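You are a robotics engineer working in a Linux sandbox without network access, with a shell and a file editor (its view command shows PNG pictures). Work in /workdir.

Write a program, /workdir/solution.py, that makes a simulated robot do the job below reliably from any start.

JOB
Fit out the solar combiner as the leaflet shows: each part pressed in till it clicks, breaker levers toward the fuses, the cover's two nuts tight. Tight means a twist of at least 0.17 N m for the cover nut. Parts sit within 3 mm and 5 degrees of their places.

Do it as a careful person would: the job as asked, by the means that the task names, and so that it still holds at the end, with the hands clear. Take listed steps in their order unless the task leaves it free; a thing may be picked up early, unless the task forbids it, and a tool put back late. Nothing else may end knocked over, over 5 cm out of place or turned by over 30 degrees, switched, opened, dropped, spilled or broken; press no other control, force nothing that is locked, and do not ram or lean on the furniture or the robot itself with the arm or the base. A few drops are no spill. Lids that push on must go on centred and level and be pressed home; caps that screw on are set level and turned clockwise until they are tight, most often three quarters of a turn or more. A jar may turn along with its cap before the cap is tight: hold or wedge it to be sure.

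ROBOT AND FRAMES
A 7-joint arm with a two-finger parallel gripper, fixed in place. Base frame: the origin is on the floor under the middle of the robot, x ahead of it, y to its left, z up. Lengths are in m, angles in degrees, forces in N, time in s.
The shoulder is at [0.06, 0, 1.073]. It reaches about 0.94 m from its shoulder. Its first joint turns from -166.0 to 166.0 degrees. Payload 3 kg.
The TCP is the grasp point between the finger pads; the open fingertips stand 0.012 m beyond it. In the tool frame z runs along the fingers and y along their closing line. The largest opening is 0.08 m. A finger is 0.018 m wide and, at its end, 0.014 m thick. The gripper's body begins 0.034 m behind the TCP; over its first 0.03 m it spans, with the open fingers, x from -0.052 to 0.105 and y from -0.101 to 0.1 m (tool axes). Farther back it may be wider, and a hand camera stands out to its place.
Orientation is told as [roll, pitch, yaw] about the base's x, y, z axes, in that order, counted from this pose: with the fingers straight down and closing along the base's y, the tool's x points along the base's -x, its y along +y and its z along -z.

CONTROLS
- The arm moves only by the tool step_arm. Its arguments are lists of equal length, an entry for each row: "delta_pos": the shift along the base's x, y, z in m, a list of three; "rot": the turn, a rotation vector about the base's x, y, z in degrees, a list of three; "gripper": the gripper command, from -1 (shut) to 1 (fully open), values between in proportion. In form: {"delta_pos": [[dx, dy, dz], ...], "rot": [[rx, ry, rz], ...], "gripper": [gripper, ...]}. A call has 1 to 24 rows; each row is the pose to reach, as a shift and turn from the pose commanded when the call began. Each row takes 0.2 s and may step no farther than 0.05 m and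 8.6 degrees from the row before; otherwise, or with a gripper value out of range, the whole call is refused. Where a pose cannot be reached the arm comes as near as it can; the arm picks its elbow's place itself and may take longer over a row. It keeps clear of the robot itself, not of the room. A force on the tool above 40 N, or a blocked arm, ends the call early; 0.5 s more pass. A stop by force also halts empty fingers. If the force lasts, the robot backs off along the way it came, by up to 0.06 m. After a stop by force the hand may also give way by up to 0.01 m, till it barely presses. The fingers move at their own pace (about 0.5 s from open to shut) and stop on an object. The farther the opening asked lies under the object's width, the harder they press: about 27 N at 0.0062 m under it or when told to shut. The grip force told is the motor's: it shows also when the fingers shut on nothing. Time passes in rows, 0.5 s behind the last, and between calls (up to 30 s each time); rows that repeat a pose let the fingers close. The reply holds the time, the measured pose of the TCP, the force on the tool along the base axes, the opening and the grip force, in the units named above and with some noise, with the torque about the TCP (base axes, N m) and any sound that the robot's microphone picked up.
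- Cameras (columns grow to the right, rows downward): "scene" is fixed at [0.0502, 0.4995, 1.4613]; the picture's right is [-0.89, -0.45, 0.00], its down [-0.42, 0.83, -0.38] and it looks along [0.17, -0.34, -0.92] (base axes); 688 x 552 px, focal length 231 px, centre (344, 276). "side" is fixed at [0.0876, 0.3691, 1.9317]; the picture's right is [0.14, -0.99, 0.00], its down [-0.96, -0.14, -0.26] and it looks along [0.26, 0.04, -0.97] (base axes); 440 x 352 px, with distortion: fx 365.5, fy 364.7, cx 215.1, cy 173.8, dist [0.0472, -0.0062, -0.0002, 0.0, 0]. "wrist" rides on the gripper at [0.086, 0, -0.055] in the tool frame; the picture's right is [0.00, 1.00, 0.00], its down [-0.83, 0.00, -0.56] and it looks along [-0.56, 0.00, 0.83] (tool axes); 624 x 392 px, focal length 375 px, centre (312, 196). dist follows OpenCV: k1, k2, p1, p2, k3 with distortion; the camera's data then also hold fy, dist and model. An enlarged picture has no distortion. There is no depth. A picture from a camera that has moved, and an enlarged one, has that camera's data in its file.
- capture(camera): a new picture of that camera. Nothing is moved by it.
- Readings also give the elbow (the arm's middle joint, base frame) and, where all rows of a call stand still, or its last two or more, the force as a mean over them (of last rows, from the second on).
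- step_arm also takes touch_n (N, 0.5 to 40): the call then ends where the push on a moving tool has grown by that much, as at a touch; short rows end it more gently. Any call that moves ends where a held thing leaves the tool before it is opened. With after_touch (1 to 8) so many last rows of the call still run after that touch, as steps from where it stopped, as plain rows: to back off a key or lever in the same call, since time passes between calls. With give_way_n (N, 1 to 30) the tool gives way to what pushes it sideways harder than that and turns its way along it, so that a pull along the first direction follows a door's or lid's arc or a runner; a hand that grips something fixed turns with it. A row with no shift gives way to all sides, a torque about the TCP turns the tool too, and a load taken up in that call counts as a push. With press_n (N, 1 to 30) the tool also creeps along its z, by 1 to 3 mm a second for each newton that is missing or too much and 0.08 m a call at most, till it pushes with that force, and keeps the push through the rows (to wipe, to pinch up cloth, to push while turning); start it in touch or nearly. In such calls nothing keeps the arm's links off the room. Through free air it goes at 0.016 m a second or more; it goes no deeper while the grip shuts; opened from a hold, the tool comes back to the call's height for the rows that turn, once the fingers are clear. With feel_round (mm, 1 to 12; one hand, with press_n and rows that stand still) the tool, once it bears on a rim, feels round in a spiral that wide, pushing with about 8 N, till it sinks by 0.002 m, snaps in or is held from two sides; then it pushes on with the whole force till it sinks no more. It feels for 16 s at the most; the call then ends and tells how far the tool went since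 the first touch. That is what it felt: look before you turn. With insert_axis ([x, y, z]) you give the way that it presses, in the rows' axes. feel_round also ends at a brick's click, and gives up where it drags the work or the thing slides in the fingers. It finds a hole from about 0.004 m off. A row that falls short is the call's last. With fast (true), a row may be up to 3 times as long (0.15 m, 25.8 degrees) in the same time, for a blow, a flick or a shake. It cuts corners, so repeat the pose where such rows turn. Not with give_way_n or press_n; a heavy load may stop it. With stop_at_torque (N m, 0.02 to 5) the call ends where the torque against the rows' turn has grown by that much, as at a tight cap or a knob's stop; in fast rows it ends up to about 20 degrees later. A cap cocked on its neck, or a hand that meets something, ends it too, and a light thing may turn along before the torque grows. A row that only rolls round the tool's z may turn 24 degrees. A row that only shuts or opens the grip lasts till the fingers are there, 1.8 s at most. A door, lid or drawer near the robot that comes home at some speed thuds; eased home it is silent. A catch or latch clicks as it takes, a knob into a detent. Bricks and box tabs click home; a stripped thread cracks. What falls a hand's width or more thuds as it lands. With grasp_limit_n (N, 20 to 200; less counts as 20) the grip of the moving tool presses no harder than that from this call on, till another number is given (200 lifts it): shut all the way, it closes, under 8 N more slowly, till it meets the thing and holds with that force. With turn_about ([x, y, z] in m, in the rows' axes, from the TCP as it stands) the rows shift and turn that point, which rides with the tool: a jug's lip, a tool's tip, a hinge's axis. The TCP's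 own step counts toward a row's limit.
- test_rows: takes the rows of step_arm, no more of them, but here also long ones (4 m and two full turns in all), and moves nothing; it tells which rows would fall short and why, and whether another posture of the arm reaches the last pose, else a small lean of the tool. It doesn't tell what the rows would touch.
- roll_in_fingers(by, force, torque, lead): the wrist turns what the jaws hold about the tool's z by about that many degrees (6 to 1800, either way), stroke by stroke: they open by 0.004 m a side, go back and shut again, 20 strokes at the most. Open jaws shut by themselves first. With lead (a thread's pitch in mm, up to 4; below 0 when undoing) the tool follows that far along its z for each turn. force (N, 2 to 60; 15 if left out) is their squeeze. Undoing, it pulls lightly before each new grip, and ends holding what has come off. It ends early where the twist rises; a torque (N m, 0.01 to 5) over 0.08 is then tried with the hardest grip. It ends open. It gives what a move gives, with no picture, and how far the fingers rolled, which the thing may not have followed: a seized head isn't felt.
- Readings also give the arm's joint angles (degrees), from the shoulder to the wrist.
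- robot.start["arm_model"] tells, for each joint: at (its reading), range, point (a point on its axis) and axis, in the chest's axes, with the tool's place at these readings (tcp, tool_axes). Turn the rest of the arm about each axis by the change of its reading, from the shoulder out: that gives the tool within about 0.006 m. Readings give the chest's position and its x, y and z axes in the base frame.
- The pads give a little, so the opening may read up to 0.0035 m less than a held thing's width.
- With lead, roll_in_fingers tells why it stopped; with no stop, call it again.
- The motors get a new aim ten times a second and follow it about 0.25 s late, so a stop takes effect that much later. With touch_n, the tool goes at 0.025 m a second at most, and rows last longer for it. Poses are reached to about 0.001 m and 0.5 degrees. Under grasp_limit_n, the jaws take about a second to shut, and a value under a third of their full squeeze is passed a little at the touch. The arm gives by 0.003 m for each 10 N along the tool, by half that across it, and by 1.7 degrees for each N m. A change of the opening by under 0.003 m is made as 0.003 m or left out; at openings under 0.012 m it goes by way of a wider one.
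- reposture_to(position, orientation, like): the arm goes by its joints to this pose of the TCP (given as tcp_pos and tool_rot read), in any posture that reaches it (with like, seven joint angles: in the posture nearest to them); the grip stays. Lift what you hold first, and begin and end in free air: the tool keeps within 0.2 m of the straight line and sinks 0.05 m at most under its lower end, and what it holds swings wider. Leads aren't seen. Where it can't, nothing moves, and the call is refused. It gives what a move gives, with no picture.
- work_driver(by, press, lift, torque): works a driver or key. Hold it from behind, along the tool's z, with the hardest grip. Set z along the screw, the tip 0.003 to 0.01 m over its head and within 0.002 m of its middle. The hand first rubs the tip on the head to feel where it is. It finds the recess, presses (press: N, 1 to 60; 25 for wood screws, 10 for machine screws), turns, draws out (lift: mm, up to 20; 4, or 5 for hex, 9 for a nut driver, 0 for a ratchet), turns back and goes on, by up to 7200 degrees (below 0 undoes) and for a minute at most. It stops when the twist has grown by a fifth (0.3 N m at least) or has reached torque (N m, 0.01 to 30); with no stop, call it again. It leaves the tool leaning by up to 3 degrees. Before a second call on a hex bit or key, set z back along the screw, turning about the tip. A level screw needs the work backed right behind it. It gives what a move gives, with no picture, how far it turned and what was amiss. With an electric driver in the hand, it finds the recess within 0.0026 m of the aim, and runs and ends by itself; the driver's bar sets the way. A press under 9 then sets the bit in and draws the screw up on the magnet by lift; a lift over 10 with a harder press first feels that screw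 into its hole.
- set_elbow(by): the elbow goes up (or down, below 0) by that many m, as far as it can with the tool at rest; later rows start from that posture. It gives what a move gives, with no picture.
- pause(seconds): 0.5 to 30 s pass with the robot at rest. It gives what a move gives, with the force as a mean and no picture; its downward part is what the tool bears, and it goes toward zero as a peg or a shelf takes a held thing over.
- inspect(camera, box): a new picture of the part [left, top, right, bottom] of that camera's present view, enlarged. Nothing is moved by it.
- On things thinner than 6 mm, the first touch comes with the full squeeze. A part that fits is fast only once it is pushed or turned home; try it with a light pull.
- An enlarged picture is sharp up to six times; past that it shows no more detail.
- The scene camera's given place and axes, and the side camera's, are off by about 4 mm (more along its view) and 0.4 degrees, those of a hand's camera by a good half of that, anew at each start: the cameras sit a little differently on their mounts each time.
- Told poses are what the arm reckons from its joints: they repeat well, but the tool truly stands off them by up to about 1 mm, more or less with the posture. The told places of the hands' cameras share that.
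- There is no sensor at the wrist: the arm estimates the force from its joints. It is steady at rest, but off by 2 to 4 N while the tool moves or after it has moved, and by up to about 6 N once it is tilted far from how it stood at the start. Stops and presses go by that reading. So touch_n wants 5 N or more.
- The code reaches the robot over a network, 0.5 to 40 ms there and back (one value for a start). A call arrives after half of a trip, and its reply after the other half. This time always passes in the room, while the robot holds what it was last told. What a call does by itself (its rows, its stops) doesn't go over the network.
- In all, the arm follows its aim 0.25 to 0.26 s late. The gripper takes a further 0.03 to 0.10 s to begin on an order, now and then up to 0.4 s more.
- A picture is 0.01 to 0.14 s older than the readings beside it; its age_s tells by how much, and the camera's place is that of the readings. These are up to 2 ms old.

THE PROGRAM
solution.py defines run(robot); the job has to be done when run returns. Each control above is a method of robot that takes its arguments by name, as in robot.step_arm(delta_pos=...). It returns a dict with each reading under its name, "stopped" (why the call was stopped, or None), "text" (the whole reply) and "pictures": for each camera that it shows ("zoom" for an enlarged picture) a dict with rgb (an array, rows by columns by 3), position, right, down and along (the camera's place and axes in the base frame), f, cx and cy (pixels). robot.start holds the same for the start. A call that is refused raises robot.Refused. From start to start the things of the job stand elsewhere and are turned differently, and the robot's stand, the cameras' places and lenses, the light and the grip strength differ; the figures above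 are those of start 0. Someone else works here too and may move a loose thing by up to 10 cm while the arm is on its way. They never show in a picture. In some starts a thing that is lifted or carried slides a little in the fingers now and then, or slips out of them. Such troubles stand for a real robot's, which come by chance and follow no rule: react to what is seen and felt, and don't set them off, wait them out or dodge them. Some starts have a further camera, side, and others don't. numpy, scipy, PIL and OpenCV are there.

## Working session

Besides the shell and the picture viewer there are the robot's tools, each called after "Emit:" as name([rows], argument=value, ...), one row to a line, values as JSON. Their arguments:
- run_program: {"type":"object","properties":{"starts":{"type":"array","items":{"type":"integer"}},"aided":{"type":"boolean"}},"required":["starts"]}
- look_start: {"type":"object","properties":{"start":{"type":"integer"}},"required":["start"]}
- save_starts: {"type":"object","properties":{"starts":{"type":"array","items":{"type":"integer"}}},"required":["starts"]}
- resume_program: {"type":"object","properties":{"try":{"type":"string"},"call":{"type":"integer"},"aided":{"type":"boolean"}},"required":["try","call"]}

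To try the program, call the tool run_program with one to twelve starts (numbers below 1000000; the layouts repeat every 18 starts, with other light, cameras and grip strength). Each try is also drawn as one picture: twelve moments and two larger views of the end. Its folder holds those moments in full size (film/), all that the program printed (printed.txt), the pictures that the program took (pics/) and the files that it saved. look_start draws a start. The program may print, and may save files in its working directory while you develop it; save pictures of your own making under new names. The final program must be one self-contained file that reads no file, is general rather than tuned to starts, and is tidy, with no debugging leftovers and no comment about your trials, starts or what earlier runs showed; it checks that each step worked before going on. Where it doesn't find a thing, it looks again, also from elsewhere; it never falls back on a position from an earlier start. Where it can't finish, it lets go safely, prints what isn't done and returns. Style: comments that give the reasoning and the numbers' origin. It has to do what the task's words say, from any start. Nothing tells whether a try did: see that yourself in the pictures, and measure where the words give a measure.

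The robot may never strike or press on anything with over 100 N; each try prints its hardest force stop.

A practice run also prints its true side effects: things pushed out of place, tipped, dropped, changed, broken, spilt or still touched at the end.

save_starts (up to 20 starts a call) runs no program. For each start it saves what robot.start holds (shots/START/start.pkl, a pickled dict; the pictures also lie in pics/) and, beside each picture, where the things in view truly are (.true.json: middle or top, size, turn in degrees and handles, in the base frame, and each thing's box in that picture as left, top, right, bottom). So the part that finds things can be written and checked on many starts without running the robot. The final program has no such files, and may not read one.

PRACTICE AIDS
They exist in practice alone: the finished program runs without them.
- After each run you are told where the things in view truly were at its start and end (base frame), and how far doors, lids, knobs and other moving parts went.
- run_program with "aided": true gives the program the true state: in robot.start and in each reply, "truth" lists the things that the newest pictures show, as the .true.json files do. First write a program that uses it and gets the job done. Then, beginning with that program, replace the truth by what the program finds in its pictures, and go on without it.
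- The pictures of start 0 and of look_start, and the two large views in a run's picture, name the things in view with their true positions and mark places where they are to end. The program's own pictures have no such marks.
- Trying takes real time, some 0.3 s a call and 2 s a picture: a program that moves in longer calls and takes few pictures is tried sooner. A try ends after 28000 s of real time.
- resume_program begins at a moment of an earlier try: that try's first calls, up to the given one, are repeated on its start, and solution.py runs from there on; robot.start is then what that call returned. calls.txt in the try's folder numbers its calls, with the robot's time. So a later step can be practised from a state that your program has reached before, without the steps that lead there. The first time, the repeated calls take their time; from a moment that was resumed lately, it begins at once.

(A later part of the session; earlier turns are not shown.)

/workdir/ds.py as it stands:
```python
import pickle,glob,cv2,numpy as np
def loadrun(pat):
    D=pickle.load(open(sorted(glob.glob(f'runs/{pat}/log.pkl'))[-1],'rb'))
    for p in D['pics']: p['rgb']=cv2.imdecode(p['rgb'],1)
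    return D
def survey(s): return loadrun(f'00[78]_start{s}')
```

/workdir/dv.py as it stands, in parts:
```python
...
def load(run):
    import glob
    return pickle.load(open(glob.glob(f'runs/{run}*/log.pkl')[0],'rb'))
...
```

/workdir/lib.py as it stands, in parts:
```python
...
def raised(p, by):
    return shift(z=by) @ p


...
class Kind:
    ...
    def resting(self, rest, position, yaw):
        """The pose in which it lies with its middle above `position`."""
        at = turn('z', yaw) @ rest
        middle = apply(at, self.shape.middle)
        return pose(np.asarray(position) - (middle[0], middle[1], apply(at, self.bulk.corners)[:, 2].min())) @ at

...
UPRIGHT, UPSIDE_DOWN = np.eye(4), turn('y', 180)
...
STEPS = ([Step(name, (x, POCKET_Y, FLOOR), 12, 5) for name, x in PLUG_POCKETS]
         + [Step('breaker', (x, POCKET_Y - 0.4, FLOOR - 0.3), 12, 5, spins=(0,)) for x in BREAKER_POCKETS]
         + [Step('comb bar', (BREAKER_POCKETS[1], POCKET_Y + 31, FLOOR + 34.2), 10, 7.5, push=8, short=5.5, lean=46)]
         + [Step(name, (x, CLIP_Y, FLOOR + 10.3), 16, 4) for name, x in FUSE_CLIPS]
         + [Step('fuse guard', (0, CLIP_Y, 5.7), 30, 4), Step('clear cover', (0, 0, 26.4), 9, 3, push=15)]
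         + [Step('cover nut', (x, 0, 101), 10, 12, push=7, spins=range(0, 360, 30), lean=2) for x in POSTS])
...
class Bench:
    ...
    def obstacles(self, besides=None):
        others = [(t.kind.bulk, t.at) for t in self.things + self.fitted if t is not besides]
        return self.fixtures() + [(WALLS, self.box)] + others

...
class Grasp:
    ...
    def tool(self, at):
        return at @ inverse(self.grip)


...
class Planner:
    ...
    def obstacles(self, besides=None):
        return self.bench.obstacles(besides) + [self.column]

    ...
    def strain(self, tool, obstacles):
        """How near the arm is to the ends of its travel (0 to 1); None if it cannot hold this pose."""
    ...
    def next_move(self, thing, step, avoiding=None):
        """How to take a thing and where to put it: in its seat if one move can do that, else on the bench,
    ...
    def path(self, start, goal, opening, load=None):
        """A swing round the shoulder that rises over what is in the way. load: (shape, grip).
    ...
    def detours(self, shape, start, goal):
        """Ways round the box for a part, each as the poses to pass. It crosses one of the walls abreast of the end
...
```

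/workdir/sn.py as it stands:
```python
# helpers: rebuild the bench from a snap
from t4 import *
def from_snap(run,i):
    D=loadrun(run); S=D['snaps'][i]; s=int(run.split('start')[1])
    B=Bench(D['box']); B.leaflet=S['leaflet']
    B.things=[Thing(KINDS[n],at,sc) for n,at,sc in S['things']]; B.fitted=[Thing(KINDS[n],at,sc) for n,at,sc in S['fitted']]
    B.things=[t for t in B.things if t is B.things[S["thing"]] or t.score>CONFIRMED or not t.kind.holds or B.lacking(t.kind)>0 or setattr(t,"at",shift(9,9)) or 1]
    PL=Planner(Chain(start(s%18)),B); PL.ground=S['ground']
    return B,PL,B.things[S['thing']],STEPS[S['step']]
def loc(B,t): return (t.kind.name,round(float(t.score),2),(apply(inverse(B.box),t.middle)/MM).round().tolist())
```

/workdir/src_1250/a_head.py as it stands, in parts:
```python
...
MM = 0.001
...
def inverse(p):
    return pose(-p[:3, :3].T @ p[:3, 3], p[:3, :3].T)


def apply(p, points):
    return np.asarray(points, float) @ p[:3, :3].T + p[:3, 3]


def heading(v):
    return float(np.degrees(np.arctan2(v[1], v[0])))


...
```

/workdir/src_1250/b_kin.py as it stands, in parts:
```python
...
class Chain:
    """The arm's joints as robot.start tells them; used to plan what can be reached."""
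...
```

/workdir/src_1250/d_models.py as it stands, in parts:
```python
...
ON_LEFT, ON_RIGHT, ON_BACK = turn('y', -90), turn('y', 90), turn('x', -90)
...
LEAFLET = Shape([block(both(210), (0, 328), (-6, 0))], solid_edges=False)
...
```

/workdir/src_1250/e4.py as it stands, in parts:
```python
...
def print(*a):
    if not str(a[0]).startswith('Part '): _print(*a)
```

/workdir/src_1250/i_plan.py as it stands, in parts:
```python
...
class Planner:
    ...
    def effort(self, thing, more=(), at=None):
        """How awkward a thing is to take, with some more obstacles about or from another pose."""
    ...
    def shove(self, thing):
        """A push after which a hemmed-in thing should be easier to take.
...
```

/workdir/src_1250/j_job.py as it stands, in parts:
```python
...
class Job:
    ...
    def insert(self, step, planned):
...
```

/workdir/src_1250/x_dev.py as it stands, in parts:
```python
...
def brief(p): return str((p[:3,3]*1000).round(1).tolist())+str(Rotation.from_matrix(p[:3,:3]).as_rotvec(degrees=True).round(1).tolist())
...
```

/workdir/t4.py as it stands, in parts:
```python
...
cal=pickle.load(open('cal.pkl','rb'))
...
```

```bash
cd /workdir && sed -n 1,207p src/d_models.py; grep -n "BODY\b" -A8 src/g_arm.py | head -60
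```

```text
# ---------------------------------------------------------------- the kit
# All sizes were measured in calibrated close-up pictures.
# The box's frame: origin on the bench under its middle, x toward the breakers, y to the rear.

FLOOR = 16.3  # the floor of the pockets, which is also the level of the colour marks
POCKET_Y, CLIP_Y = 40.0, -52.0
PLUG_POCKETS = (('red plug', -67.0), ('green plug', -45.5), ('red plug', -24.0))
BREAKER_POCKETS = (24.0, 45.5, 67.0)
FUSE_CLIPS = (('blue fuse', -48.0), ('yellow fuse', -16.0), ('yellow fuse', 16.0), ('blue fuse', 48.0))
POSTS = (-103.0, 103.0)
POST_TOP, STUD_TOP, RIM_TOP = 95.5, 106.0, 33.0
BOX_HALF = np.array([124, 101]) * MM


def both(half):
    return -half, half


def _box():
    marks = [(x, CLIP_Y, 12.2, 24.2, kind.split()[0]) for kind, x in FUSE_CLIPS]
    marks += [(x, 8, 16.2, 10.2, kind.split()[0]) for kind, x in PLUG_POCKETS]
    pockets = [x for _, x in PLUG_POCKETS] + list(BREAKER_POCKETS)
    marks += [(x, POCKET_Y + dy, 6.2, 8.2, 'copper') for x in pockets for dy in both(13)]
    prints = [patch((x - w / 2, x + w / 2), (y - d / 2, y + d / 2), FLOOR, colour) for x, y, w, d, colour in marks]
    solids = [block(both(124), span, (0, RIM_TOP)) for span in ((-101, -93), (93, 101))]
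    solids += [block(span, both(101), (0, RIM_TOP)) for span in ((-124, -116), (116, 124))]
    solids += [block(both(136), both(12), (0, 5)), block(both(60), (-113, -100), (0, 24))]  # fixing tabs, cable glands
    solids += [round_bar(16, (0, POST_TOP), centre=(x, 0)) for x in POSTS]
    solids += [round_bar(6, (POST_TOP, STUD_TOP), centre=(x, 0)) for x in POSTS]
    for centre, half in ((-45.5, 23), (45.5, 39.5)):  # the pockets' walls
        y, z = (POCKET_Y - half - 1.5, POCKET_Y + half + 1.5), (0, FLOOR + 11)
        solids += [block((x - 1.5, x + 1.5), y, z) for x in centre + 21.5 * np.arange(-1.5, 2)]
        solids += [block((centre - 33, centre + 33), (e - 1, e + 1), z) for e in (POCKET_Y - half, POCKET_Y + half)]
    for side in both(1):  # the clips' leaves and end stops
        y = sorted(CLIP_Y + side * np.array([15, 26]))
        solids += [block((x + dx - 1.5, x + dx + 1.5), y, (FLOOR, FLOOR + 19), 'copper')
                   for _, x in FUSE_CLIPS for dx in both(8.5)]
        solids += [block(both(56), sorted(CLIP_Y + side * np.array([26.5, 29])), (FLOOR, FLOOR + 17), 'copper')]
    solids += [block(both(82), (-3, 83), (0, FLOOR - 0.5)), block(both(64), (-82, -22), (0, FLOOR - 0.5))]
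    solids += [block(both(116), both(93), (0, 6))]
    return Shape(solids, prints, solid_edges=False)


BOX = _box()


class Kind:
    """A sort of loose thing. All its measures are given in mm.

    sign: the colour that gives it away, about how wide that patch is and where its middle lies.
    rests: the ways it can lie, likeliest first, each with the turn about the vertical after which it looks the same.
    holds: the line along which the fingers close, the width there and where the pads' middle goes; best first.
    top: where the shut fingers can push it down, and the line along which they then lie side by side.
    bulk: the room that it takes up, where that is more than what shows in pictures.
    glint: a sign for use inside the box, where its own would not stand out.
    """

    def __init__(self, name, shape, sign, rests, holds=(), top=None, bulk=None, glint=None):
        self.name, self.shape, self.bulk = name, shape, bulk or shape
        self.sign, self.sign_at = (sign[0], sign[1] * MM), np.array(sign[2]) * MM
        colour, width, point = glint or sign
        self.glint, self.glint_at = (colour, width * MM), np.array(point) * MM
        self.rests, self.round = rests, rests[0][1] == 0
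        self.holds = [(np.array(line), width * MM, np.array(point) * MM) for line, width, point in holds]
        self.top = top and (np.array(top[0]) * MM, top[1])
        self.view_height = max(0.03, self.bulk.radius / 2)  # about where its colour is after a fall

    def tumbles(self):
        """Ways it may lie after a fall, like `rests`: first the usual ones, then slanting ones, then all others."""
        downs = [v for v in itertools.product((-1, -0.4, 0, 0.4, 1), repeat=3) if np.abs(v).max() == 1]
        downs = np.array(downs) / np.linalg.norm(downs, axis=1)[:, None]
        off = np.max([downs @ rest[2, :3] for rest, _ in self.rests], axis=0)
        tilts = [(pose(axes=Rotation.align_vectors([UP], [v])[0].as_matrix()), 360) for v in downs]
        return [self.rests] + [[tilt for tilt, near in zip(tilts, off) if low < near <= high]
                               for low, high in ((0.8, 0.99), (-0.1, 0.8))]

    def resting(self, rest, position, yaw):
        """The pose in which it lies with its middle above `position`."""
        at = turn('z', yaw) @ rest
        middle = apply(at, self.shape.middle)
        return pose(np.asarray(position) - (middle[0], middle[1], apply(at, self.bulk.corners)[:, 2].min())) @ at

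    def levelled(self, at, floor):
        """The pose next to `at` in which one of its axes is vertical and it stands on the floor."""
        axis = at[:3, np.abs(at[2, :3]).argmax()]
        rest = twist(np.r_[0, 0, 0, np.cross(axis * np.sign(axis[2]), UP)]) @ pose(axes=at[:3, :3])
        return self.resting(rest, (*apply(at, self.shape.middle)[:2], floor), 0)

    def squared(self, at):
        """The same without a change in height, and only if it is nearly level; small tilts are errors of the fit."""
        if self.round and abs(at[2, 2]) < 0.99:  # any side of a nut may count as its back, any of a fuse as its top
            at = at @ turn('z', heading(-at[2]) - 90)
        if self.name.endswith('fuse'):
            at = at @ turn('y', heading(at[2, [2, 0]]))
        level = self.levelled(at, 0)
        level = raised(level, (apply(at, self.shape.middle) - apply(level, self.shape.middle))[2])
        return level if apart(level, at)[1] < 6 else at

    def unspun(self, at, before):
        """A round thing's turn about its own axis does not show, so it is kept as it was."""
        return at @ turn('z', -heading((inverse(before) @ at)[:2, 0])) if self.round else at


X, Y, Z = np.eye(3)
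UPRIGHT, UPSIDE_DOWN = np.eye(4), turn('y', 180)
ON_LEFT, ON_RIGHT, ON_BACK = turn('y', -90), turn('y', 90), turn('x', -90)


def _plug(colour):
    shape = Shape([block(both(9), both(22.5), (0, 54), colour, (1.4, 1.0))])
    rests = [(ON_LEFT, 180), (UPRIGHT, 180), (ON_BACK, 180)]
    holds = [(Y, 45, (0, 0, z)) for z in (43, 27, 11)] + [(Z, 54, (0, y, 27)) for y in (0, -12, 12)]
    holds += [(X, 18, (0, y, z)) for y, z in ((0, 43), (-12, 27), (12, 27), (0, 11))]
    holds += [(Y, 45, (0, 0, z)) for z in (50, 4)]  # by its very end, at the end of the arm's reach
    return Kind(colour + ' plug', shape, (colour, 22, (0, 0, 27)), rests, holds, ((0, 0, 54), Y))


def _fuse(colour):
    solids = [round_bar(14, both(16), colour, axis='y')]
    solids += [round_bar(14.1, span, 'plain', axis='y') for span in ((-25.4, -16), (16, 25.4))]
    holds = [(X, 14, (0, y, 3)) for y in (0, -14, 14, -25, 25)] + [(Y, 51, (x, 0, 3)) for x in (0, -6, 6)]
    return Kind(colour + ' fuse', Shape(solids), (colour, 7, (0, 0, 0)), [(UPRIGHT, 180)], holds, ((0, 0, 7), X))


def _breaker():  # the lever is on its -y side, the hole for the comb on its +y side
    solids = [block(both(9), both(39), (0, 44.5), 'pale', (1.8, 0)), block(both(9), both(22.5), (44.5, 67), 'pale'),
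              block(both(5.8), (-16.3, -7.2), (67, 74), 'blue', (0, 0.6))]
    rests = [(UPRIGHT, 360), (ON_LEFT, 360), (ON_RIGHT, 360)]
    holds = [(Y, 45, (0, 0, 58)), (Y, 45, (0, 0, 63)), (X, 18, (0, 0, 57)), (Z, 67, (0, 9, 33))]
    holds += [(Z, 44.5, (0, y, 22)) for y in both(33)]
    shape = Shape(solids, [disc(6.5, 0, 31, 44.5)])
    return Kind('breaker', shape, ('blue', 7, (0, -12, 71)), rests, holds, ((0, 9, 67), Y))


def _comb():
    solids = [block(both(28.8), both(6), (10, 23.3), 'dark'), block(both(9.75), both(5.9), (23.3, 43), 'dark')]
    solids += [round_bar(4, (0.5, 10), centre=(x, 0)) for x in (-21.5, 0, 21.5)]
    stripes = [patch(both(27.5), y, (11.5, 15.9), 'copper', (0, np.sign(y), 0)) for y in both(6)]
    holds = [(X, 19.5, (0, 0, z)) for z in (41, 35)] + [(X, 58, (0, 0, 17)), (Z, 43, (0, 0, 21.5)), (Y, 12, (0, 0, 33))]
    shape = Shape(solids, stripes, 2.0)
    return Kind('comb bar', shape, ('dark', 12, (0, 0, 25)), [(ON_BACK, 360), (UPRIGHT, 180)], holds, ((0, 0, 43), X),
                glint=('copper', 5, (0, 0, 14)))


def _nut():
    shape = Shape([round_bar(14.7, (0, 9.3), 'dark'), round_bar(21.8, (9.3, 23.8), 'dark')], spacing=1.6)
    holds = [(turn('z', angle)[:3, 0], 22, (0, 0, 17)) for angle in range(0, 180, 30)] + [(Z, 24, (0, 0, 12))]
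    return Kind('cover nut', shape, ('dark', 12, (0, 0, 15)), [(UPRIGHT, 0), (UPSIDE_DOWN, 0), (ON_BACK, 360)], holds)


def _guard():
    solids = [block(both(68.8), both(33), (0, GUARD_TOP), 'orange'), GUARD_GRIP]
    rests = [(UPRIGHT, 180), (UPSIDE_DOWN, 180), (ON_BACK, 360), (ON_LEFT, 360)]
    holds = [(X, 49, (0, 0, 44)), (X, 49, (0, 0, 48)), (Y, 10, (0, 0, 44))]
    holds += [(Y, 66, (x, 0, z)) for end, z in ((50, 25), (58, 10), (58, 24)) for x in both(end)]
    return Kind('fuse guard', Shape(solids, spacing=4), ('orange', 60, (0, 0, 30)), rests, holds, ((0, 0, 52), X))


def _cover():  # only its handle shows well
    handle = block(both(49.8), both(15), (74, 94.5))
    shape = Shape([handle], [patch(both(45), both(14.5), 94.5, 'yellow')], 3)
    bulk = Shape([handle, block(both(124), both(101), (0, COVER_TOP))], solid_edges=False)
    return Kind('clear cover', shape, ('yellow', 36, (0, 0, 94.5)), [(UPRIGHT, 180)], [(Y, 30, (0, 0, 86))], bulk=bulk)


def _board():  # two tall ribs at one end; those between the fuses are low
    ribs = [block((x - 4, x + 4), both(29), (BOARD_TOP, 19)) for x in (76, 90)]
    shape = Shape([block(both(110), both(32), (0, BOARD_TOP), 'wood')], spacing=4)
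    bulk = Shape([block(both(110), both(32), (0, 11))] + ribs, solid_edges=False)
    return Kind('fuse board', shape, ('wood', 90, (50, 0, BOARD_TOP)), [(UPRIGHT, 360)], bulk=bulk)


BOARD_TOP, GUARD_TOP, COVER_TOP = 8.0, 33.4, 75.0
GUARD_GRIP = block(both(24.5), both(5), (GUARD_TOP, 51.8), 'orange')
GUARD_HANDLE = Shape([GUARD_GRIP], spacing=2)
KINDS = {kind.name: kind for kind in (_guard(), _cover(), _board(), _plug('red'), _plug('green'),
                                      _fuse('blue'), _fuse('yellow'), _breaker(), _nut(), _comb())}

# The leaflet leans back from its lower edge; in its frame y runs up the sheet and z stands out of it.
LEAFLET = Shape([block(both(210), (0, 328), (-6, 0))], solid_edges=False)
LEAFLET_LEAN = turn('x', 54)


class Step:
    """One part and its place in the box (mm).

    entry: how far above its seat it first meets the box. spins: the turns at which it fits.
    inside: the height above its seat under which it is known to have gone in. push: the force (N) to put it in with.
    short: how far above its seat the fingers must let go, to push it home from above afterwards.
    lean: how far the hand may lean meanwhile.
    """

    def __init__(self, name, place, entry, inside, push=26, spins=(0, 180), short=0.0, lean=25):
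        self.kind, self.push, self.lean = KINDS[name], push, lean
        self.entry, self.inside, self.short = entry * MM, inside * MM, short * MM
        self.seats = [pose(np.array(place) * MM) @ turn('z', spin) for spin in spins]


# The arm creeps outward under a push, so the breakers, which fit closely, are aimed 0.4 mm short of the middle.
STEPS = ([Step(name, (x, POCKET_Y, FLOOR), 12, 5) for name, x in PLUG_POCKETS]
         + [Step('breaker', (x, POCKET_Y - 0.4, FLOOR - 0.3), 12, 5, spins=(0,)) for x in BREAKER_POCKETS]
         + [Step('comb bar', (BREAKER_POCKETS[1], POCKET_Y + 31, FLOOR + 34.2), 10, 7.5, push=8, short=5.5, lean=46)]
         + [Step(name, (x, CLIP_Y, FLOOR + 10.3), 16, 4) for name, x in FUSE_CLIPS]
         + [Step('fuse guard', (0, CLIP_Y, 5.7), 30, 4), Step('clear cover', (0, 0, 26.4), 9, 3, push=15)]
         + [Step('cover nut', (x, 0, 101), 10, 12, push=7, spins=range(0, 360, 30), lean=2) for x in POSTS])
29:BODY = Shape([block(both(19), both(101), (-64, -34)), block(both(32), both(104), (-104, -60)),
30-              block((-52, -19), both(16), (-81, -45)), block((72, 105), both(14), (-85, -48)),
31-              block((19, 72), both(14), (-85, -55)), block(both(35), (-80, 103), (-140, -104)),
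32-              round_bar(96, (-270, -104))], solid_edges=False)
33-
34-
35-class Arm:
36-    """Moves, grips and pictures, in terms of poses."""
37-
```

```bash
cd /workdir && cat > t53.py <<'E'
from sn import *
B,PL,th,st=from_snap('043_start121',1)
inv=inverse(B.box)
print('leaflet',brief(inv@B.leaflet) if 'brief' in globals() else (inv@B.leaflet).round(3))
print((apply(inv@B.leaflet,LEAFLET.corners)/MM).round())
print('shoulder',(apply(inv,PL.chain.shoulder)/MM).round())
for t in B.things: print(loc(B,t))
E
python3 t53.py; cat src/c_shape.py | sed -n 1,131p
```

```text
leaflet [[ 0.998  0.041 -0.056  0.1  ]
 [-0.07   0.586 -0.807  0.258]
 [-0.     0.809  0.588  0.   ]
 [ 0.     0.     0.     1.   ]]
[[-109.  277.   -4.]
 [-109.  273.    0.]
 [ -96.  470.  262.]
 [ -96.  465.  265.]
 [ 310.  248.   -4.]
 [ 309.  243.    0.]
 [ 323.  441.  262.]
 [ 323.  436.  265.]]
shoulder [  -3. -618.  333.]
('fuse board', 0.88, [-321.0, -82.0, 3.0])
('cover nut', 0.72, [54.0, -149.0, 12.0])
('cover nut', 0.69, [56.0, 148.0, 12.0])


# ---------------------------------------------------------------- shapes

def block(x, y, z, colour=None, bevel=(0, 0)):
    """A block from its three ranges; bevel cuts its lower and its upper rim."""
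    rings = [(z[0], bevel[0]), (z[0] + bevel[0], 0), (z[1] - bevel[1], 0), (z[1], bevel[1])]
    return [(a, b, h) for h, cut in rings for a in (x[0] + cut, x[1] - cut) for b in (y[0] + cut, y[1] - cut)], colour


def round_bar(diameter, span, colour=None, centre=(0, 0), axis='z'):
    angles = np.arange(24) * np.pi / 12
    ring = np.c_[np.cos(angles), np.sin(angles)] * diameter / 2 + centre
    return [(a, b, h) if axis == 'z' else (a, h, b) for h in span for a, b in ring], colour


def joined(first, second):
    """The convex solid that spans two others."""
    return first[0] + second[0], first[1]


def patch(x, y, z, colour=None, facing=UP):
    """A printed rectangle: a range along two axes, one number along the axis that it faces."""
    a, b, c, d = itertools.product(*(v if np.ndim(v) else (v,) for v in (x, y, z)))
    return np.array([a, b, d, c], float), colour, np.array(facing, float)


def disc(diameter, x, y, z, colour=None):
    return np.array(round_bar(diameter, (z,), centre=(x, y))[0])[::2], colour, UP


class Shape:
    """Convex solids and flat prints, with samples along their edges and on their coloured faces."""

    def __init__(self, solids, prints=(), spacing=2.5, solid_edges=True):
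        self.planes, self.solids, rows, self.coats = [], [], [], {}
        for corners, colour in solids:
            hull = ConvexHull(np.unique(np.array(corners, float), axis=0) * MM)
            self.planes.append(np.unique(hull.equations.round(6), axis=0))
            self.solids.append(hull.points[hull.vertices])
            for face, others in enumerate(hull.neighbors if solid_edges else ()):
                n1 = hull.equations[face, :3]
                self._coat(colour, hull.points[hull.simplices[face]], n1)
                for k, other in enumerate(others):
                    n2 = hull.equations[other, :3]
                    if face < other and n1 @ n2 < 0.999:
                        a, b = hull.points[np.delete(hull.simplices[face], k)]
                        rows += self._along(a, b, n1, n2, n1 @ n2 < 0.8, spacing)
        for corners, colour, normal in prints:
            for a, b in zip(corners * MM, np.roll(corners, -1, 0) * MM):
                rows += self._along(a, b, normal, normal, True, spacing)
                self._coat(colour, np.array([a, b, corners.mean(0) * MM]), normal)
        self.point, self.tangent, self.n1, self.n2, self.crease = (
            [np.array(column) for column in zip(*rows)] if rows else [None] * 5)
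        self.coats = {colour: [np.array(column) for column in zip(*spots)] for colour, spots in self.coats.items()}
        self.pieces = [(np.array(part[0]) * MM, part[1]) for part in (*solids, *prints)]
        self.parts = {colour: np.concatenate([p for p, own in self.pieces if own == colour]) for colour in self.coats}
        self.corners = np.concatenate(self.solids)
        self.firsts = np.cumsum([0] + [len(s) for s in self.solids[:-1]])
        self.low, self.high = self.corners.min(0), self.corners.max(0)
        self.middle, self.radius = (self.low + self.high) / 2, np.linalg.norm(self.high - self.low) / 2

    @staticmethod
    def _along(a, b, n1, n2, crease, spacing):
        length = np.linalg.norm(b - a)
        count = int(round(length / (spacing * MM))) or int(length > MM)
        return [(a + (b - a) * (k + 1) / (count + 1), (b - a) / length, n1, n2, crease) for k in range(count)]

    def _coat(self, colour, triangle, normal):
        area = np.linalg.norm(np.cross(triangle[1] - triangle[0], triangle[2] - triangle[0])) / 2
        if colour and area > 4 * MM * MM:
            n = int(np.clip(np.sqrt(area) / (7 * MM), 0, 4))
            shares = np.array([(i, j, n - i - j) for i in range(n + 1) for j in range(n + 1 - i)]) + 0.6
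            spots = shares @ triangle / (n + 1.8)
            self.coats.setdefault(colour, []).extend((p, normal * area / len(spots)) for p in spots)

    def distance(self, points):
        """How far points (own frame) lie outside; never more than the true distance."""
        return np.min([(points @ p[:, :3].T + p[:, 3]).max(1) for p in self.planes], axis=0)

    def hides(self, points, eye, grown=-0.3 * MM):
        """Which lines of sight (own frame) pass through the shape."""
        hidden, sight = np.zeros(len(points), bool), eye - points
        nearest = np.clip(((self.middle - points) * sight).sum(1) / (sight ** 2).sum(1), 0, 1)
        near = np.linalg.norm(points + nearest[:, None] * sight - self.middle, axis=1) < self.radius + 3 * MM
        for p in self.planes if near.any() else ():
            depth, rate = points[near] @ p[:, :3].T + p[:, 3] - grown, sight[near] @ p[:, :3].T
            when = -depth / np.where(np.abs(rate) < 1e-12, 1e-12, rate)
            enter, leave = np.where(rate < 0, when, 0).max(1), np.where(rate >= 0, when, 1).min(1)
            hidden[near] |= np.maximum(enter, 0) < np.minimum(leave, 1)
        return hidden

    def edges(self, at, eye):
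        """Indices of the edge samples that show from `eye`: outline, creases and prints."""
        eye = apply(inverse(at), eye)
        sight = eye - self.point
        sight /= np.linalg.norm(sight, axis=1)[:, None]
        c1, c2 = (sight * self.n1).sum(1), (sight * self.n2).sum(1)
        index = np.flatnonzero((c1 * c2 < 0) | (self.crease & (np.minimum(c1, c2) > 0.12)))
        return index[~self.hides(self.point[index], eye)]

    def faces(self, at, eye):
        """For each colour: the points of that colour that show from `eye`, and the area that each stands for."""
        own_eye = apply(inverse(at), eye)
        for colour, (points, areas) in self.coats.items():
            sight = own_eye - points
            weight = (sight * areas).sum(1) / np.linalg.norm(sight, axis=1)
            seen = weight > 0
            seen[seen] = ~self.hides(points[seen], own_eye)
            yield colour, apply(at, points[seen]), weight[seen]


def lowest(shape, at):
    """The height of a shape's lowest point above the bench."""
    return float((shape.corners @ at[2, :3]).min() + at[2, 3] - TABLE_Z)


def gap(first, first_at, second, second_at):
    """The clearance between two shapes, from their extents along separating axes; never more than it truly is."""
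    between = inverse(first_at) @ second_at
    rough = np.linalg.norm(apply(between, second.middle) - first.middle) - first.radius - second.radius
    if rough > 0.03:
        return rough
    own, other = np.eye(3), between[:3, :3].T
    axes = np.r_[own, other, np.cross(own[:, None], other).reshape(9, 3), [apply(between, second.middle) * (1, 1, 0)]]
    length = np.linalg.norm(axes, axis=1)
    axes = axes[length > 0.01] / length[length > 0.01, None]
    a, b = first.corners @ axes.T, apply(between, second.corners) @ axes.T
    ahead = np.minimum.reduceat(b, second.firsts) - np.maximum.reduceat(a, first.firsts)[:, None]
    behind = np.minimum.reduceat(a, first.firsts)[:, None] - np.maximum.reduceat(b, second.firsts)
    return float(np.maximum(ahead, behind).max(2).min())
```

```bash
cd /workdir && cat t4.py | head -40; cat src/g_arm.py | sed -n 1,191p; cat src/b_kin.py
```

```text
import sys,time,lib
from lib import *
from ds import *; from truth import *
cal=pickle.load(open('cal.pkl','rb'))
NM={'blue string fuse':'blue fuse','yellow string fuse':'yellow fuse','circuit breaker':'breaker','red surge plug':'red plug','green surge plug':'green plug'}
def toolof(p): return pose(p['tcp_pos'],Rotation.from_euler('xyz',p['tool_rot'],degrees=True).as_matrix())@FINGERS_DOWN
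def draw(P,things):
    im=P.rgb[...,::-1].clip(0,255).astype(np.uint8).copy()
    for sh,at in things:
        if sh.point is None or sh is BOX: pts=apply(at,sh.corners)
        else: pts=apply(at,sh.point[sh.edges(at,P.eye)])
        for x,y in P.project(pts).round().astype(int):
            if 0<=x<im.shape[1] and 0<=y<im.shape[0]: im[y,x]=(0,255,0)
    return im
def compare(B,T):
    out=[];used=set()
    if not any(t['name']=='fuse board' for t in T):
        F=[t for t in T if 'string' in t['name']]
        if len(F)==4: T=T+[dict(name='fuse board',centre=np.mean([t['centre'] for t in F],0)+turn('z',F[0]['yaw'])[:3,0]*.025)]
    for t in T:
        n=NM.get(t['name'],t['name'])
        if n not in KINDS: continue
        c=[(np.linalg.norm(apply(th.at,th.kind.bulk.middle)[:2]-t['centre'][:2]),i) for i,th in enumerate(B.things) if th.kind.name==n]
        if not c or min(c)[0]>0.01: out.append(f'MISS {n} {(apply(inverse(B.box),t["centre"])[:2]*1000).round()}'); continue
        d,i=min(c); used.add(i); SC.setdefault(n,[]).append((B.things[i].score,d*1000))
    for i,th in enumerate(B.things):
        if i not in used and th.score>.42 and th.kind.name!='fuse board': out.append(f'EXTRA {th.kind.name} {th.score:.2f} {(apply(inverse(B.box),th.at[:3,3])[:2]*1000).round()}')
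    return out
SC={};QC={}
if __name__=='__main__':
  for s in map(int,sys.argv[1:]) if len(sys.argv)>1 else range(18):
    D=survey(s); box,mount,g=cal[s]; t=time.time()
    P=[Picture(p,mount,[(fingers(p['width']),toolof(p))]) for p in D['pics']]
    box,mount=calibrate(box,P); P=P[3:]; print(round(heading(box[:,0]),2),end=' ')
    B=Bench(box); m,B.leaflet=spot_leaflet(P,box); t1=time.time()
    B.update(P)
    print(s,f'{t1-t:.1f} {time.time()-t1:.1f}s leaf {m:.2f}',compare(B,truth(s)),flush=True)
    cv2.imwrite(f'v/d{s}.png',np.hstack([draw(p,[(t.kind.shape,t.at) for t in B.things]+B.fixtures()) for p in P]))
  for n,v in SC.items(): print(n,len(v),np.percentile(np.array(v)[:,0],[0,10,50]).round(2),np.percentile(np.array(v)[:,1],[50,90,100]).round(1))
  for k,v in sorted(QC.items()) if 0 else ():


# ---------------------------------------------------------------- the arm

OPEN = 0.080
CAMERA = pose((0.086, 0, -0.055), np.array([[0, 1, 0], [-0.8267, 0, -0.5627], [-0.5627, 0, 0.8267]]).T)
WRIST_SIZE = np.array([624.0, 392.0])
WRIST_FOCUS = 375.0
PAD_MIDDLE, FINGERTIP = 3 * MM, 12 * MM  # beyond the TCP


@functools.lru_cache(None)
def _fingers(opening_mm):
    solids = []
    for side in both(1):
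        def span(a, b):
            return sorted((side * (opening_mm / 2 + a), side * (opening_mm / 2 + b)))
        solids += [block(both(9), span(0, 14.5), (-6, 12)),  # pad, slanting shank and root
                   joined(block(both(9.5), span(7, 15), (-6, -5)), block(both(10.5), span(16, 26), (-24, -23))),
                   block(both(10.5), span(10, 26), (-35, -23))]
    return Shape(solids, solid_edges=False)


def fingers(opening):
    return _fingers(round(opening / MM))


# The rest of the hand in the tool frame: palm, housing, a block on one side, the camera and its bracket, the wrist.
BODY = Shape([block(both(19), both(101), (-64, -34)), block(both(32), both(104), (-104, -60)),
              block((-52, -19), both(16), (-81, -45)), block((72, 105), both(14), (-85, -48)),
              block((19, 72), both(14), (-85, -55)), block(both(35), (-80, 103), (-140, -104)),
              round_bar(96, (-270, -104))], solid_edges=False)


class Arm:
    """Moves, grips and pictures, in terms of poses."""

    def __init__(self, robot):
        self.robot, self.chain = robot, Chain(robot.start)
        self.opening, self.mount = OPEN, np.eye(4)
        self.clicked, self.holding, self.jammed = False, False, False
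        self.popped = None  # where the hand was when a catch was last heard to let go
        self.note(robot.start)

    def call(self, control, **arguments):
        """Works one of the robot's controls, and listens for a catch meanwhile."""
        try:
            reply = getattr(self.robot, control)(**arguments)
        except self.robot.Refused as refusal:
            raise Trouble(f'{control} was refused: {refusal}') from None
        self.clicked |= bool(re.search('heard:.*(snap|click)', reply.get('text', '')))
        if re.search('heard:.*pop', reply.get('text', '')):
            self.popped = self.pose[:3, 3]
        return reply

    def note(self, reply):
        """Takes in the readings after a move."""
        axes = Rotation.from_euler('xyz', reply['tool_rot'], degrees=True).as_matrix()
        self.pose = self.commanded = pose(reply['tcp_pos'], axes) @ FINGERS_DOWN
        self.width, self.joints = reply['width'], np.array(reply['joint angles'])
        self.load = np.array([reply['ft_force'], reply['moment']])
        if self.holding and (self.width < 3 * MM or 'left the tool' in (reply['stopped'] or '')):
            self.holding = False
            raise Trouble('the part slipped out of the fingers')
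        return reply

    def follow(self, poses, **options):
        """Runs rows through these poses. Returns whether a stop that the options ask for ended them.

        Rows count from the pose last commanded. Taking the measured pose for it also takes out
        the arm's standing error; only where the hand presses on something do the two differ by more.
        """
        while poses:
            rows = poses[:20]  # these turn by less than half a turn
            reply = self.note(self.call(
                'step_arm', delta_pos=[(p[:3, 3] - self.commanded[:3, 3]).tolist() for p in rows],
                rot=[turn_between(self.commanded, p).tolist() for p in rows],
                gripper=[2 * self.opening / OPEN - 1] * len(rows), **options))
            if reply['stopped'] and not options:
                raise Trouble(reply['stopped'])
            if reply['stopped'] or 'press_n' in options:
                return bool(reply['stopped'])
            short = re.search(r'out of reach\D*(\d+)', reply['text'])
            done = int(short[1]) if short else len(rows)
            distance, angle = apart(self.pose, rows[done - 1])
            if options and not short and 2 * MM < distance < 0.02:
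                self.commanded = pose(rows[-1][:3, 3], self.pose[:3, :3])
            poses = poses[done:]
            if short and poses and distance < 0.015 and angle < 4:  # it only grazes the end of its reach on the way
                self.raise_elbow()
                poses = self.line(self.pose, poses[0]) + poses[1:]
            elif not options and (distance > 8 * MM or angle > 2):
                self.jammed = 'at its end' in reply['text']
                raise Trouble(f'the hand stopped {distance / MM:.0f} mm and {angle:.0f} degrees short')
        return False

    @staticmethod
    def line(start, goal, step=0.04, turn_step=7.0):
        distance, angle = apart(start, goal)
        count = max(1, int(np.ceil(max(distance / step, angle / turn_step))))
        v = np.radians(turn_between(start, goal))
        return [pose(start[:3, 3] + (goal[:3, 3] - start[:3, 3]) * k / count,
                     Rotation.from_rotvec(v * k / count).as_matrix() @ start[:3, :3]) for k in range(1, count + 1)]

    def move(self, goal, step=0.04, turn_step=7.0, **options):
        """A straight move, `step` m in each 0.2 s."""
        return self.follow(self.line(self.pose, goal, step, turn_step), **options)

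    def settle(self, goal):
        """Moves to a pose and takes out what is left of the error; the joints alone reach it to about 1 mm."""
        for _ in range(4):
            self.move(goal, 0.01)
            distance, angle = apart(self.pose, goal)
            if distance < 0.35 * MM and angle < 0.3:
                break

    def relax(self, free):
        """Yields to what the hand bears on, till it feels about the load `free` again.

        Each step is a little less than the arm gives under that load (0.3 mm a newton, 1.7 degrees a newton metre).
        """
        for _ in range(4):
            force, moment = self.load - free
            axes = Rotation.from_rotvec(np.clip(moment, -1, 1), degrees=True).as_matrix() @ self.pose[:3, :3]
            self.follow([pose(self.pose[:3, 3] + 0.2 * MM * force, axes)])

    def rise(self, by):
        """Moves straight up, or as near to that as the arm's reach allows."""
        goal = raised(self.pose, by)
        inward = (self.chain.shoulder - goal[:3, 3]) * (1, 1, 0)
        goals = [pose(share * inward) @ goal for share in np.linspace(0, 0.1, 11)]
        self.move(next((p for p in goals if self.chain.solve(p, spare=2.0) is not None), goal), 0.015)

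    def raise_elbow(self):
        """Left to itself the elbow drifts sideways, which shortens the reach and lowers the forearm."""
        _, points, _ = self.chain.forward(self.joints)
        elbow, wrist = points[[3, 5], :2] - self.chain.shoulder[:2]
        if abs(np.linalg.det([elbow, wrist])) > 0.09 * np.linalg.norm(wrist):
            self.note(self.call('set_elbow', by=0.15))

    @property
    def wound(self):
        """Close to the body the upper arm may roll over, and so may the forearm as the wrist passes through straight.

        Either leaves other joints near their ends.
        """
        return self.jammed or abs(self.joints[2]) > 90 or abs(self.joints[4]) > 110 and self.joints[5] < 0

    def unwind(self, goal):
        """Gets into the posture that the plans count on. That swings the hand by up to 0.2 m, so `goal` lies high."""
        poses = self.chain.stiff_wristed(self.joints, [at_height(self.pose, goal[2, 3] - 0.1)[:3, 3], goal[:3, 3]])
        try:
            self.follow([self.pose @ inverse(poses[0]) @ p for p in poses])
        except Trouble:
            if self.pose[2, 3] < goal[2, 3] - 0.18:
                raise
        orientation = Rotation.from_matrix((goal @ FINGERS_DOWN)[:3, :3]).as_euler('xyz', degrees=True)
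        self.note(self.call('reposture_to', position=goal[:3, 3].tolist(), orientation=orientation.tolist(),
                            like=self.chain.solve(goal).tolist()))
        self.jammed = False

    def set_opening(self, width):
        if apart(self.pose, self.commanded)[0] > 2 * MM:  # ease off first, or the freed hand would spring forward
            self.follow([self.pose] * 2)
        self.opening, self.holding = float(np.clip(width, 0, OPEN)), False
        try:
            self.follow([self.pose])
        except Trouble:  # one finger may meet the thing before the other, hard enough for a stop
            self.follow([self.pose])

    def picture(self, points=None, margin=0.01):
        """A hand-camera picture; with points, enlarged to just take them in."""
        zoom = None
        if points is not None:
            local = apply(inverse(self.pose @ CAMERA @ self.mount), points)
            pixels = local[:, :2] / np.maximum(local[:, 2:], 0.02) * WRIST_FOCUS + WRIST_SIZE / 2
            edge = margin * WRIST_FOCUS / max(local[:, 2].mean(), 0.02)
            low, high = np.clip(pixels.min(0) - edge, 0, WRIST_SIZE), np.clip(pixels.max(0) + edge, 0, WRIST_SIZE)
            share = max(((high - low) / WRIST_SIZE).max(), 1 / 5)
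            if share < 0.85:
                low = np.clip((low + high - share * WRIST_SIZE) / 2, 0, (1 - share) * WRIST_SIZE)
                zoom = np.r_[low, np.minimum(low + share * WRIST_SIZE, WRIST_SIZE)].tolist()
        reply = self.call('inspect', camera='wrist', box=zoom) if zoom else self.call('capture', camera='wrist')
        data = next(iter(reply['pictures'].values()))
        return Picture(data, self.mount, [(fingers(self.width), self.pose)])

    @staticmethod
    def viewpoint(target, yaw, distance, lean):
        """The tool pose from which the camera has `target` in the middle of its picture."""
        camera = tool_pose((0, 0, 0), yaw, lean) @ CAMERA
        return tool_pose(np.asarray(target) - camera[:3, 3] - distance * camera[:3, 2], yaw, lean)


# ---------------------------------------------------------------- kinematics

STRAIGHT_ELBOW = 27.0  # the fourth joint's reading


class Chain:
    """The arm's joints as robot.start tells them; used to plan what can be reached."""

    def __init__(self, start):
        model = start['arm_model']
        chest = pose(start['chest position'], np.array(start['chest axes']).T)
        self.zero = np.array(model['at'], float)
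        self.low, self.high = np.array(model['range'], float).T
        self.points = apply(chest, model['point'])
        self.axes = np.array(model['axis']) @ chest[:3, :3].T
        self.axes /= np.linalg.norm(self.axes, axis=1)[:, None]
        self.tool = chest @ pose(model['tcp'], Rotation.from_matrix(np.array(model['tool_axes']).T).as_matrix())
        self.shoulder = self.points[0]
        self.skew = np.array([np.cross(np.eye(3), a) for a in self.axes])

    def forward(self, joints):
        """The tool's pose, and a point on and the axis of each joint."""
        angle = np.radians(joints - self.zero)[:, None, None]
        turns = np.eye(3) + np.sin(angle) * self.skew + (1 - np.cos(angle)) * (self.skew @ self.skew)
        axes, position = np.eye(3), np.zeros(3)
        points, lines = np.empty((7, 3)), np.empty((7, 3))
        for k in range(7):
            points[k], lines[k] = axes @ self.points[k] + position, axes @ self.axes[k]
            axes = axes @ turns[k]
            position = points[k] - axes @ self.points[k]
        return pose(position, axes) @ self.tool, points, lines

    def bearing(self, p):
        return heading(p[:3, 3] - self.shoulder)

    def winding(self, tool):
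        """The hand's yaw, counted so that its changes are turns which keep the last joint in range."""
        bearing = self.bearing(tool)
        return bearing + wrap(tool_yaw(tool) - bearing - 45) + 45

    def too_far(self, goal):
        """The stretched arm spans 0.72 m; its last joint lies 0.088 m beyond that and 0.21 m behind the TCP."""
        return np.linalg.norm(goal[:3, 3] - 0.21 * goal[:3, 2] - self.shoulder) > 0.81

    def solve(self, goal, spare=6.0, wrist=55.0):
        """Joint angles for a pose, elbow up and `spare` degrees inside each limit, or None."""
        bearing = self.bearing(goal)
        roll = wrap(bearing - tool_yaw(goal) + 45) - 45  # the last joint's range is centred on -45
        joints = np.array([bearing, 25, 0, 100, 0, wrist, roll], float)
        low, high = self.low + spare, self.high - spare
        low[3] = STRAIGHT_ELBOW + 9
        low[2], high[2] = -20.0, 20.0  # the elbow is to stay up
        for _ in range(0 if self.too_far(goal) else 16):
            now, points, lines = self.forward(joints)
            miss = np.r_[goal[:3, 3] - now[:3, 3], 0.3 * np.radians(turn_between(now, goal))]
            if np.linalg.norm(miss) < 3e-4:
                return joints
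            jacobian = np.r_[np.cross(lines, now[:3, 3] - points).T, 0.3 * lines.T]
            jacobian[:, 2] *= 0.3  # swing the elbow sideways only where that is needed
            damping = min(2e-4, 1e-6 + miss @ miss)  # eased near the goal, or a straight wrist would take long
            step = jacobian.T @ np.linalg.solve(jacobian @ jacobian.T + damping * np.eye(6), miss)
            step[2] *= 0.3
            step = np.degrees(step)
            joints = np.clip(joints + step * min(1.0, 25 / np.abs(step).max()), low, high)
        return self.solve(goal, spare, -15.0) if wrist > 0 and joints[5] < 10 else None  # try the wrist bent back

    def stiff_wristed(self, joints, targets):
        """Poses by which the TCP gets to these points, one after the other, by the first four joints alone."""
        poses = [self.forward(joints)[0]]
        for target in targets:
            for _ in range(25):
                now, points, lines = self.forward(joints)
                miss = target - now[:3, 3]
                if np.linalg.norm(miss) < 0.01:
                    break
                jacobian = np.cross(lines[:4], now[:3, 3] - points[:4]).T
                stride = miss * min(1.0, 0.02 / np.linalg.norm(miss))
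                step = np.degrees(np.linalg.lstsq(jacobian, stride, rcond=0.05)[0])
                eased = np.clip(joints, self.low + 8, self.high - 8) - joints  # joints at their ends come off them
                joints = joints + np.r_[step * min(1.0, 5 / np.abs(step).sum()), 0, 0, 0] + np.clip(eased, -1, 1)
                joints = np.clip(joints, self.low, self.high)
                poses.append(self.forward(joints)[0])
        return poses

    def arc(self, start, goal):
        """Poses along a swing round the shoulder, turning the hand the way that keeps its last joint in range."""
        def polar(p):
            out = p[:3, 3] - self.shoulder
            bearing, yaw = heading(out), self.winding(p)
            tilt = Rotation.from_matrix((turn('z', -yaw) @ p @ FINGERS_DOWN)[:3, :3]).as_rotvec()
            return np.r_[np.hypot(*out[:2]), bearing, p[2, 3], yaw - bearing, tilt]

        a, b = polar(start), polar(goal)
        distance, angle = apart(start, goal)
        for count in itertools.count(max(1, int(distance / 0.04), int(max(angle, abs(b[1] + b[3] - a[1] - a[3])) / 7))):
            poses = []
            for k in range(count + 1):
                radius, bearing, z, yaw, *tilt = a + (b - a) * k / count
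                poses.append(shift(*self.shoulder[:2], z) @ turn('z', bearing) @ shift(radius)
                             @ turn('z', yaw) @ twist(np.r_[0, 0, 0, tilt]) @ FINGERS_DOWN)
            if (np.max([apart(p, q) for p, q in zip(poses, poses[1:])], axis=0) < (0.04, 7.0)).all():
                return poses[1:]
```

```bash
cd /workdir && cat > t53.py <<'E'
from sn import *
B,PL,th,st=from_snap('043_start121',1)
inv=inverse(B.box); kind=th.kind
at=kind.resting(UPRIGHT,apply(B.box,(.245,-.054,0)),0); th.at=at
g,goal,seated=PL.next_move(th,STEPS[13]); B.things.remove(th)
start=raised(g.tool(at),.025); end=g.tool(raised(goal,.035)); load=(kind.bulk,g.grip)
import lib
ex=PL.exposure
def spy(rows,*l):
    v=ex(rows,*l); print(round(v,2),len(rows),[(apply(inv,(p@g.grip)[:3,3])/MM).round().astype(int).tolist() for p in rows[::3]]); return v
PL.exposure=spy
rows=PL.path(start,end,0.02,load)
for stops in PL.detours(load[0],start@load[1],end@load[1]):
    print([(apply(inv,s[:3,3])/MM).round().astype(int).tolist() for s in stops],[PL.strain(raised(s@inverse(load[1]),.03),PL.obstacles()) for s in stops])
E
python3 t53.py
```

```text
10.95 15 [[245, -54, 36], [196, -34, 95], [111, -8, 131], [4, 5, 145], [-103, 0, 145]]
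12.57 17 [[245, -54, 35], [194, -31, 94], [105, -3, 144], [-8, 12, 145], [-122, 6, 136], [-103, 0, 136]]
13.97 22 [[245, -54, 34], [188, -47, 98], [96, -47, 131], [-9, -66, 131], [-104, -103, 131], [-162, -103, 136], [-160, 0, 136], [-103, 0, 136]]
10.33 14 [[245, -54, 53], [182, -12, 136], [85, 11, 142], [-29, 11, 142], [-103, 0, 136]]
11.51 19 [[245, -54, 47], [192, -102, 114], [162, -103, 136], [160, 0, 136], [47, 14, 142], [-66, 7, 142], [-103, 0, 136]]
13.83 19 [[245, -54, 35], [191, -51, 97], [104, -57, 125], [8, -81, 125], [-77, -121, 136], [-104, -69, 136], [-103, 0, 136]]
10.68 18 [[245, -54, 47], [192, -102, 114], [122, -128, 136], [8, -120, 136], [-103, -137, 136], [-104, -34, 136]]
12.81 19 [[245, -54, 34], [188, -1, 92], [123, 47, 125], [33, 94, 125], [-68, 129, 136], [-104, 68, 136], [-103, 0, 136]]
10.22 20 [[245, -54, 41], [217, 29, 88], [176, 110, 136], [85, 146, 136], [-28, 146, 136], [-104, 103, 136], [-103, 0, 136]]
[[-160, 0, 136]] [0.0]
[[-160, -137, 136], [-160, 0, 136]] [0.0, 0.0]
[[160, 0, 136]] [0.0]
[[160, -137, 136], [160, 0, 136]] [0.0, 0.0]
[[-103, -137, 136]] [0.0]
[[160, -137, 136], [-103, -137, 136]] [0.0, 0.0]
[[-103, 137, 136]] [0.0]
[[160, 137, 136], [-103, 137, 136]] [0.0, 0.0]
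```

```bash
cd /workdir && cat > t54.py <<'E'
from sn import *
B,PL,th,st=from_snap('043_start121',1)
inv=inverse(B.box); kind=th.kind; B.things=[t for t in B.things if t.kind is not kind]+[th]
rest={'u':UPRIGHT,'b':ON_BACK}[sys.argv[1]]
for side,pts in dict(rear=lambda d:[(0,101+d),(90,101+d)],right=lambda d:[(124+d,50),(124+d,-50)],front=lambda d:[(0,-113-d),(90,-101-d)]).items():
    for d in (14,25,40,55):
        out=[]
        for p in pts(d):
            th.at=kind.resting(rest,apply(B.box,np.r_[p,0]*MM),heading(B.box[:,0])+30)
            e=PL.effort(th)
            out.append(f'{e:.1f}' if e<99 else ('shove' if PL.shove(th) else 'NONE'))
        print(sys.argv[1],side,d,out,flush=True)
E
(python3 t54.py u > o1.txt &  python3 t54.py b > o2.txt; wait); cat o1.txt o2.txt; python3 - <<'E'
import pickle,numpy as np,sys
sys.path.insert(0,'.')
from t4 import *
for s in range(18):
    box=cal[s][0]; print(s,(apply(inverse(box),Chain(start(s)).shoulder)/MM).round().tolist(),end='; ')
E
```

```text
u rear 14 ['NONE', 'NONE']
u rear 25 ['NONE', 'NONE']
u rear 40 ['NONE', 'NONE']
u rear 55 ['4.4', '5.3']
u right 14 ['3.0', '3.0']
u right 25 ['1.9', '1.9']
u right 40 ['1.2', '1.2']
u right 55 ['0.7', '0.7']
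u front 14 ['shove', 'shove']
u front 25 ['3.4', '6.1']
u front 40 ['1.8', '1.4']
u front 55 ['0.2', '1.2']
b rear 14 ['NONE', 'NONE']
b rear 25 ['NONE', 'NONE']
b rear 40 ['NONE', 'NONE']
b rear 55 ['shove', 'shove']
b right 14 ['shove', 'shove']
b right 25 ['9.1', '7.0']
b right 40 ['2.2', '3.4']
b right 55 ['0.9', '1.8']
b front 14 ['shove', 'shove']
b front 25 ['shove', 'shove']
b front 40 ['6.8', '1.9']
b front 55 ['1.7', '1.2']
0 [47.0, -568.0, 333.0]; 1 [47.0, -518.0, 333.0]; 2 [47.0, -568.0, 333.0]; 3 [48.0, -568.0, 333.0]; 4 [106.0, -651.0, 333.0]; 5 [5.0, -500.0, 333.0]; 6 [-49.0, -500.0, 333.0]; 7 [97.0, -518.0, 333.0]; 8 [97.0, -518.0, 333.0]; 9 [105.0, -550.0, 333.0]; 10 [48.0, -619.0, 333.0]; 11 [104.0, -549.0, 333.0]; 12 [195.0, -618.0, 333.0]; 13 [-0.0, -616.0, 333.0]; 14 [97.0, -518.0, 333.0]; 15 [149.0, -568.0, 333.0]; 16 [12.0, -518.0, 333.0]; 17 [-5.0, -518.0, 333.0]; 
```

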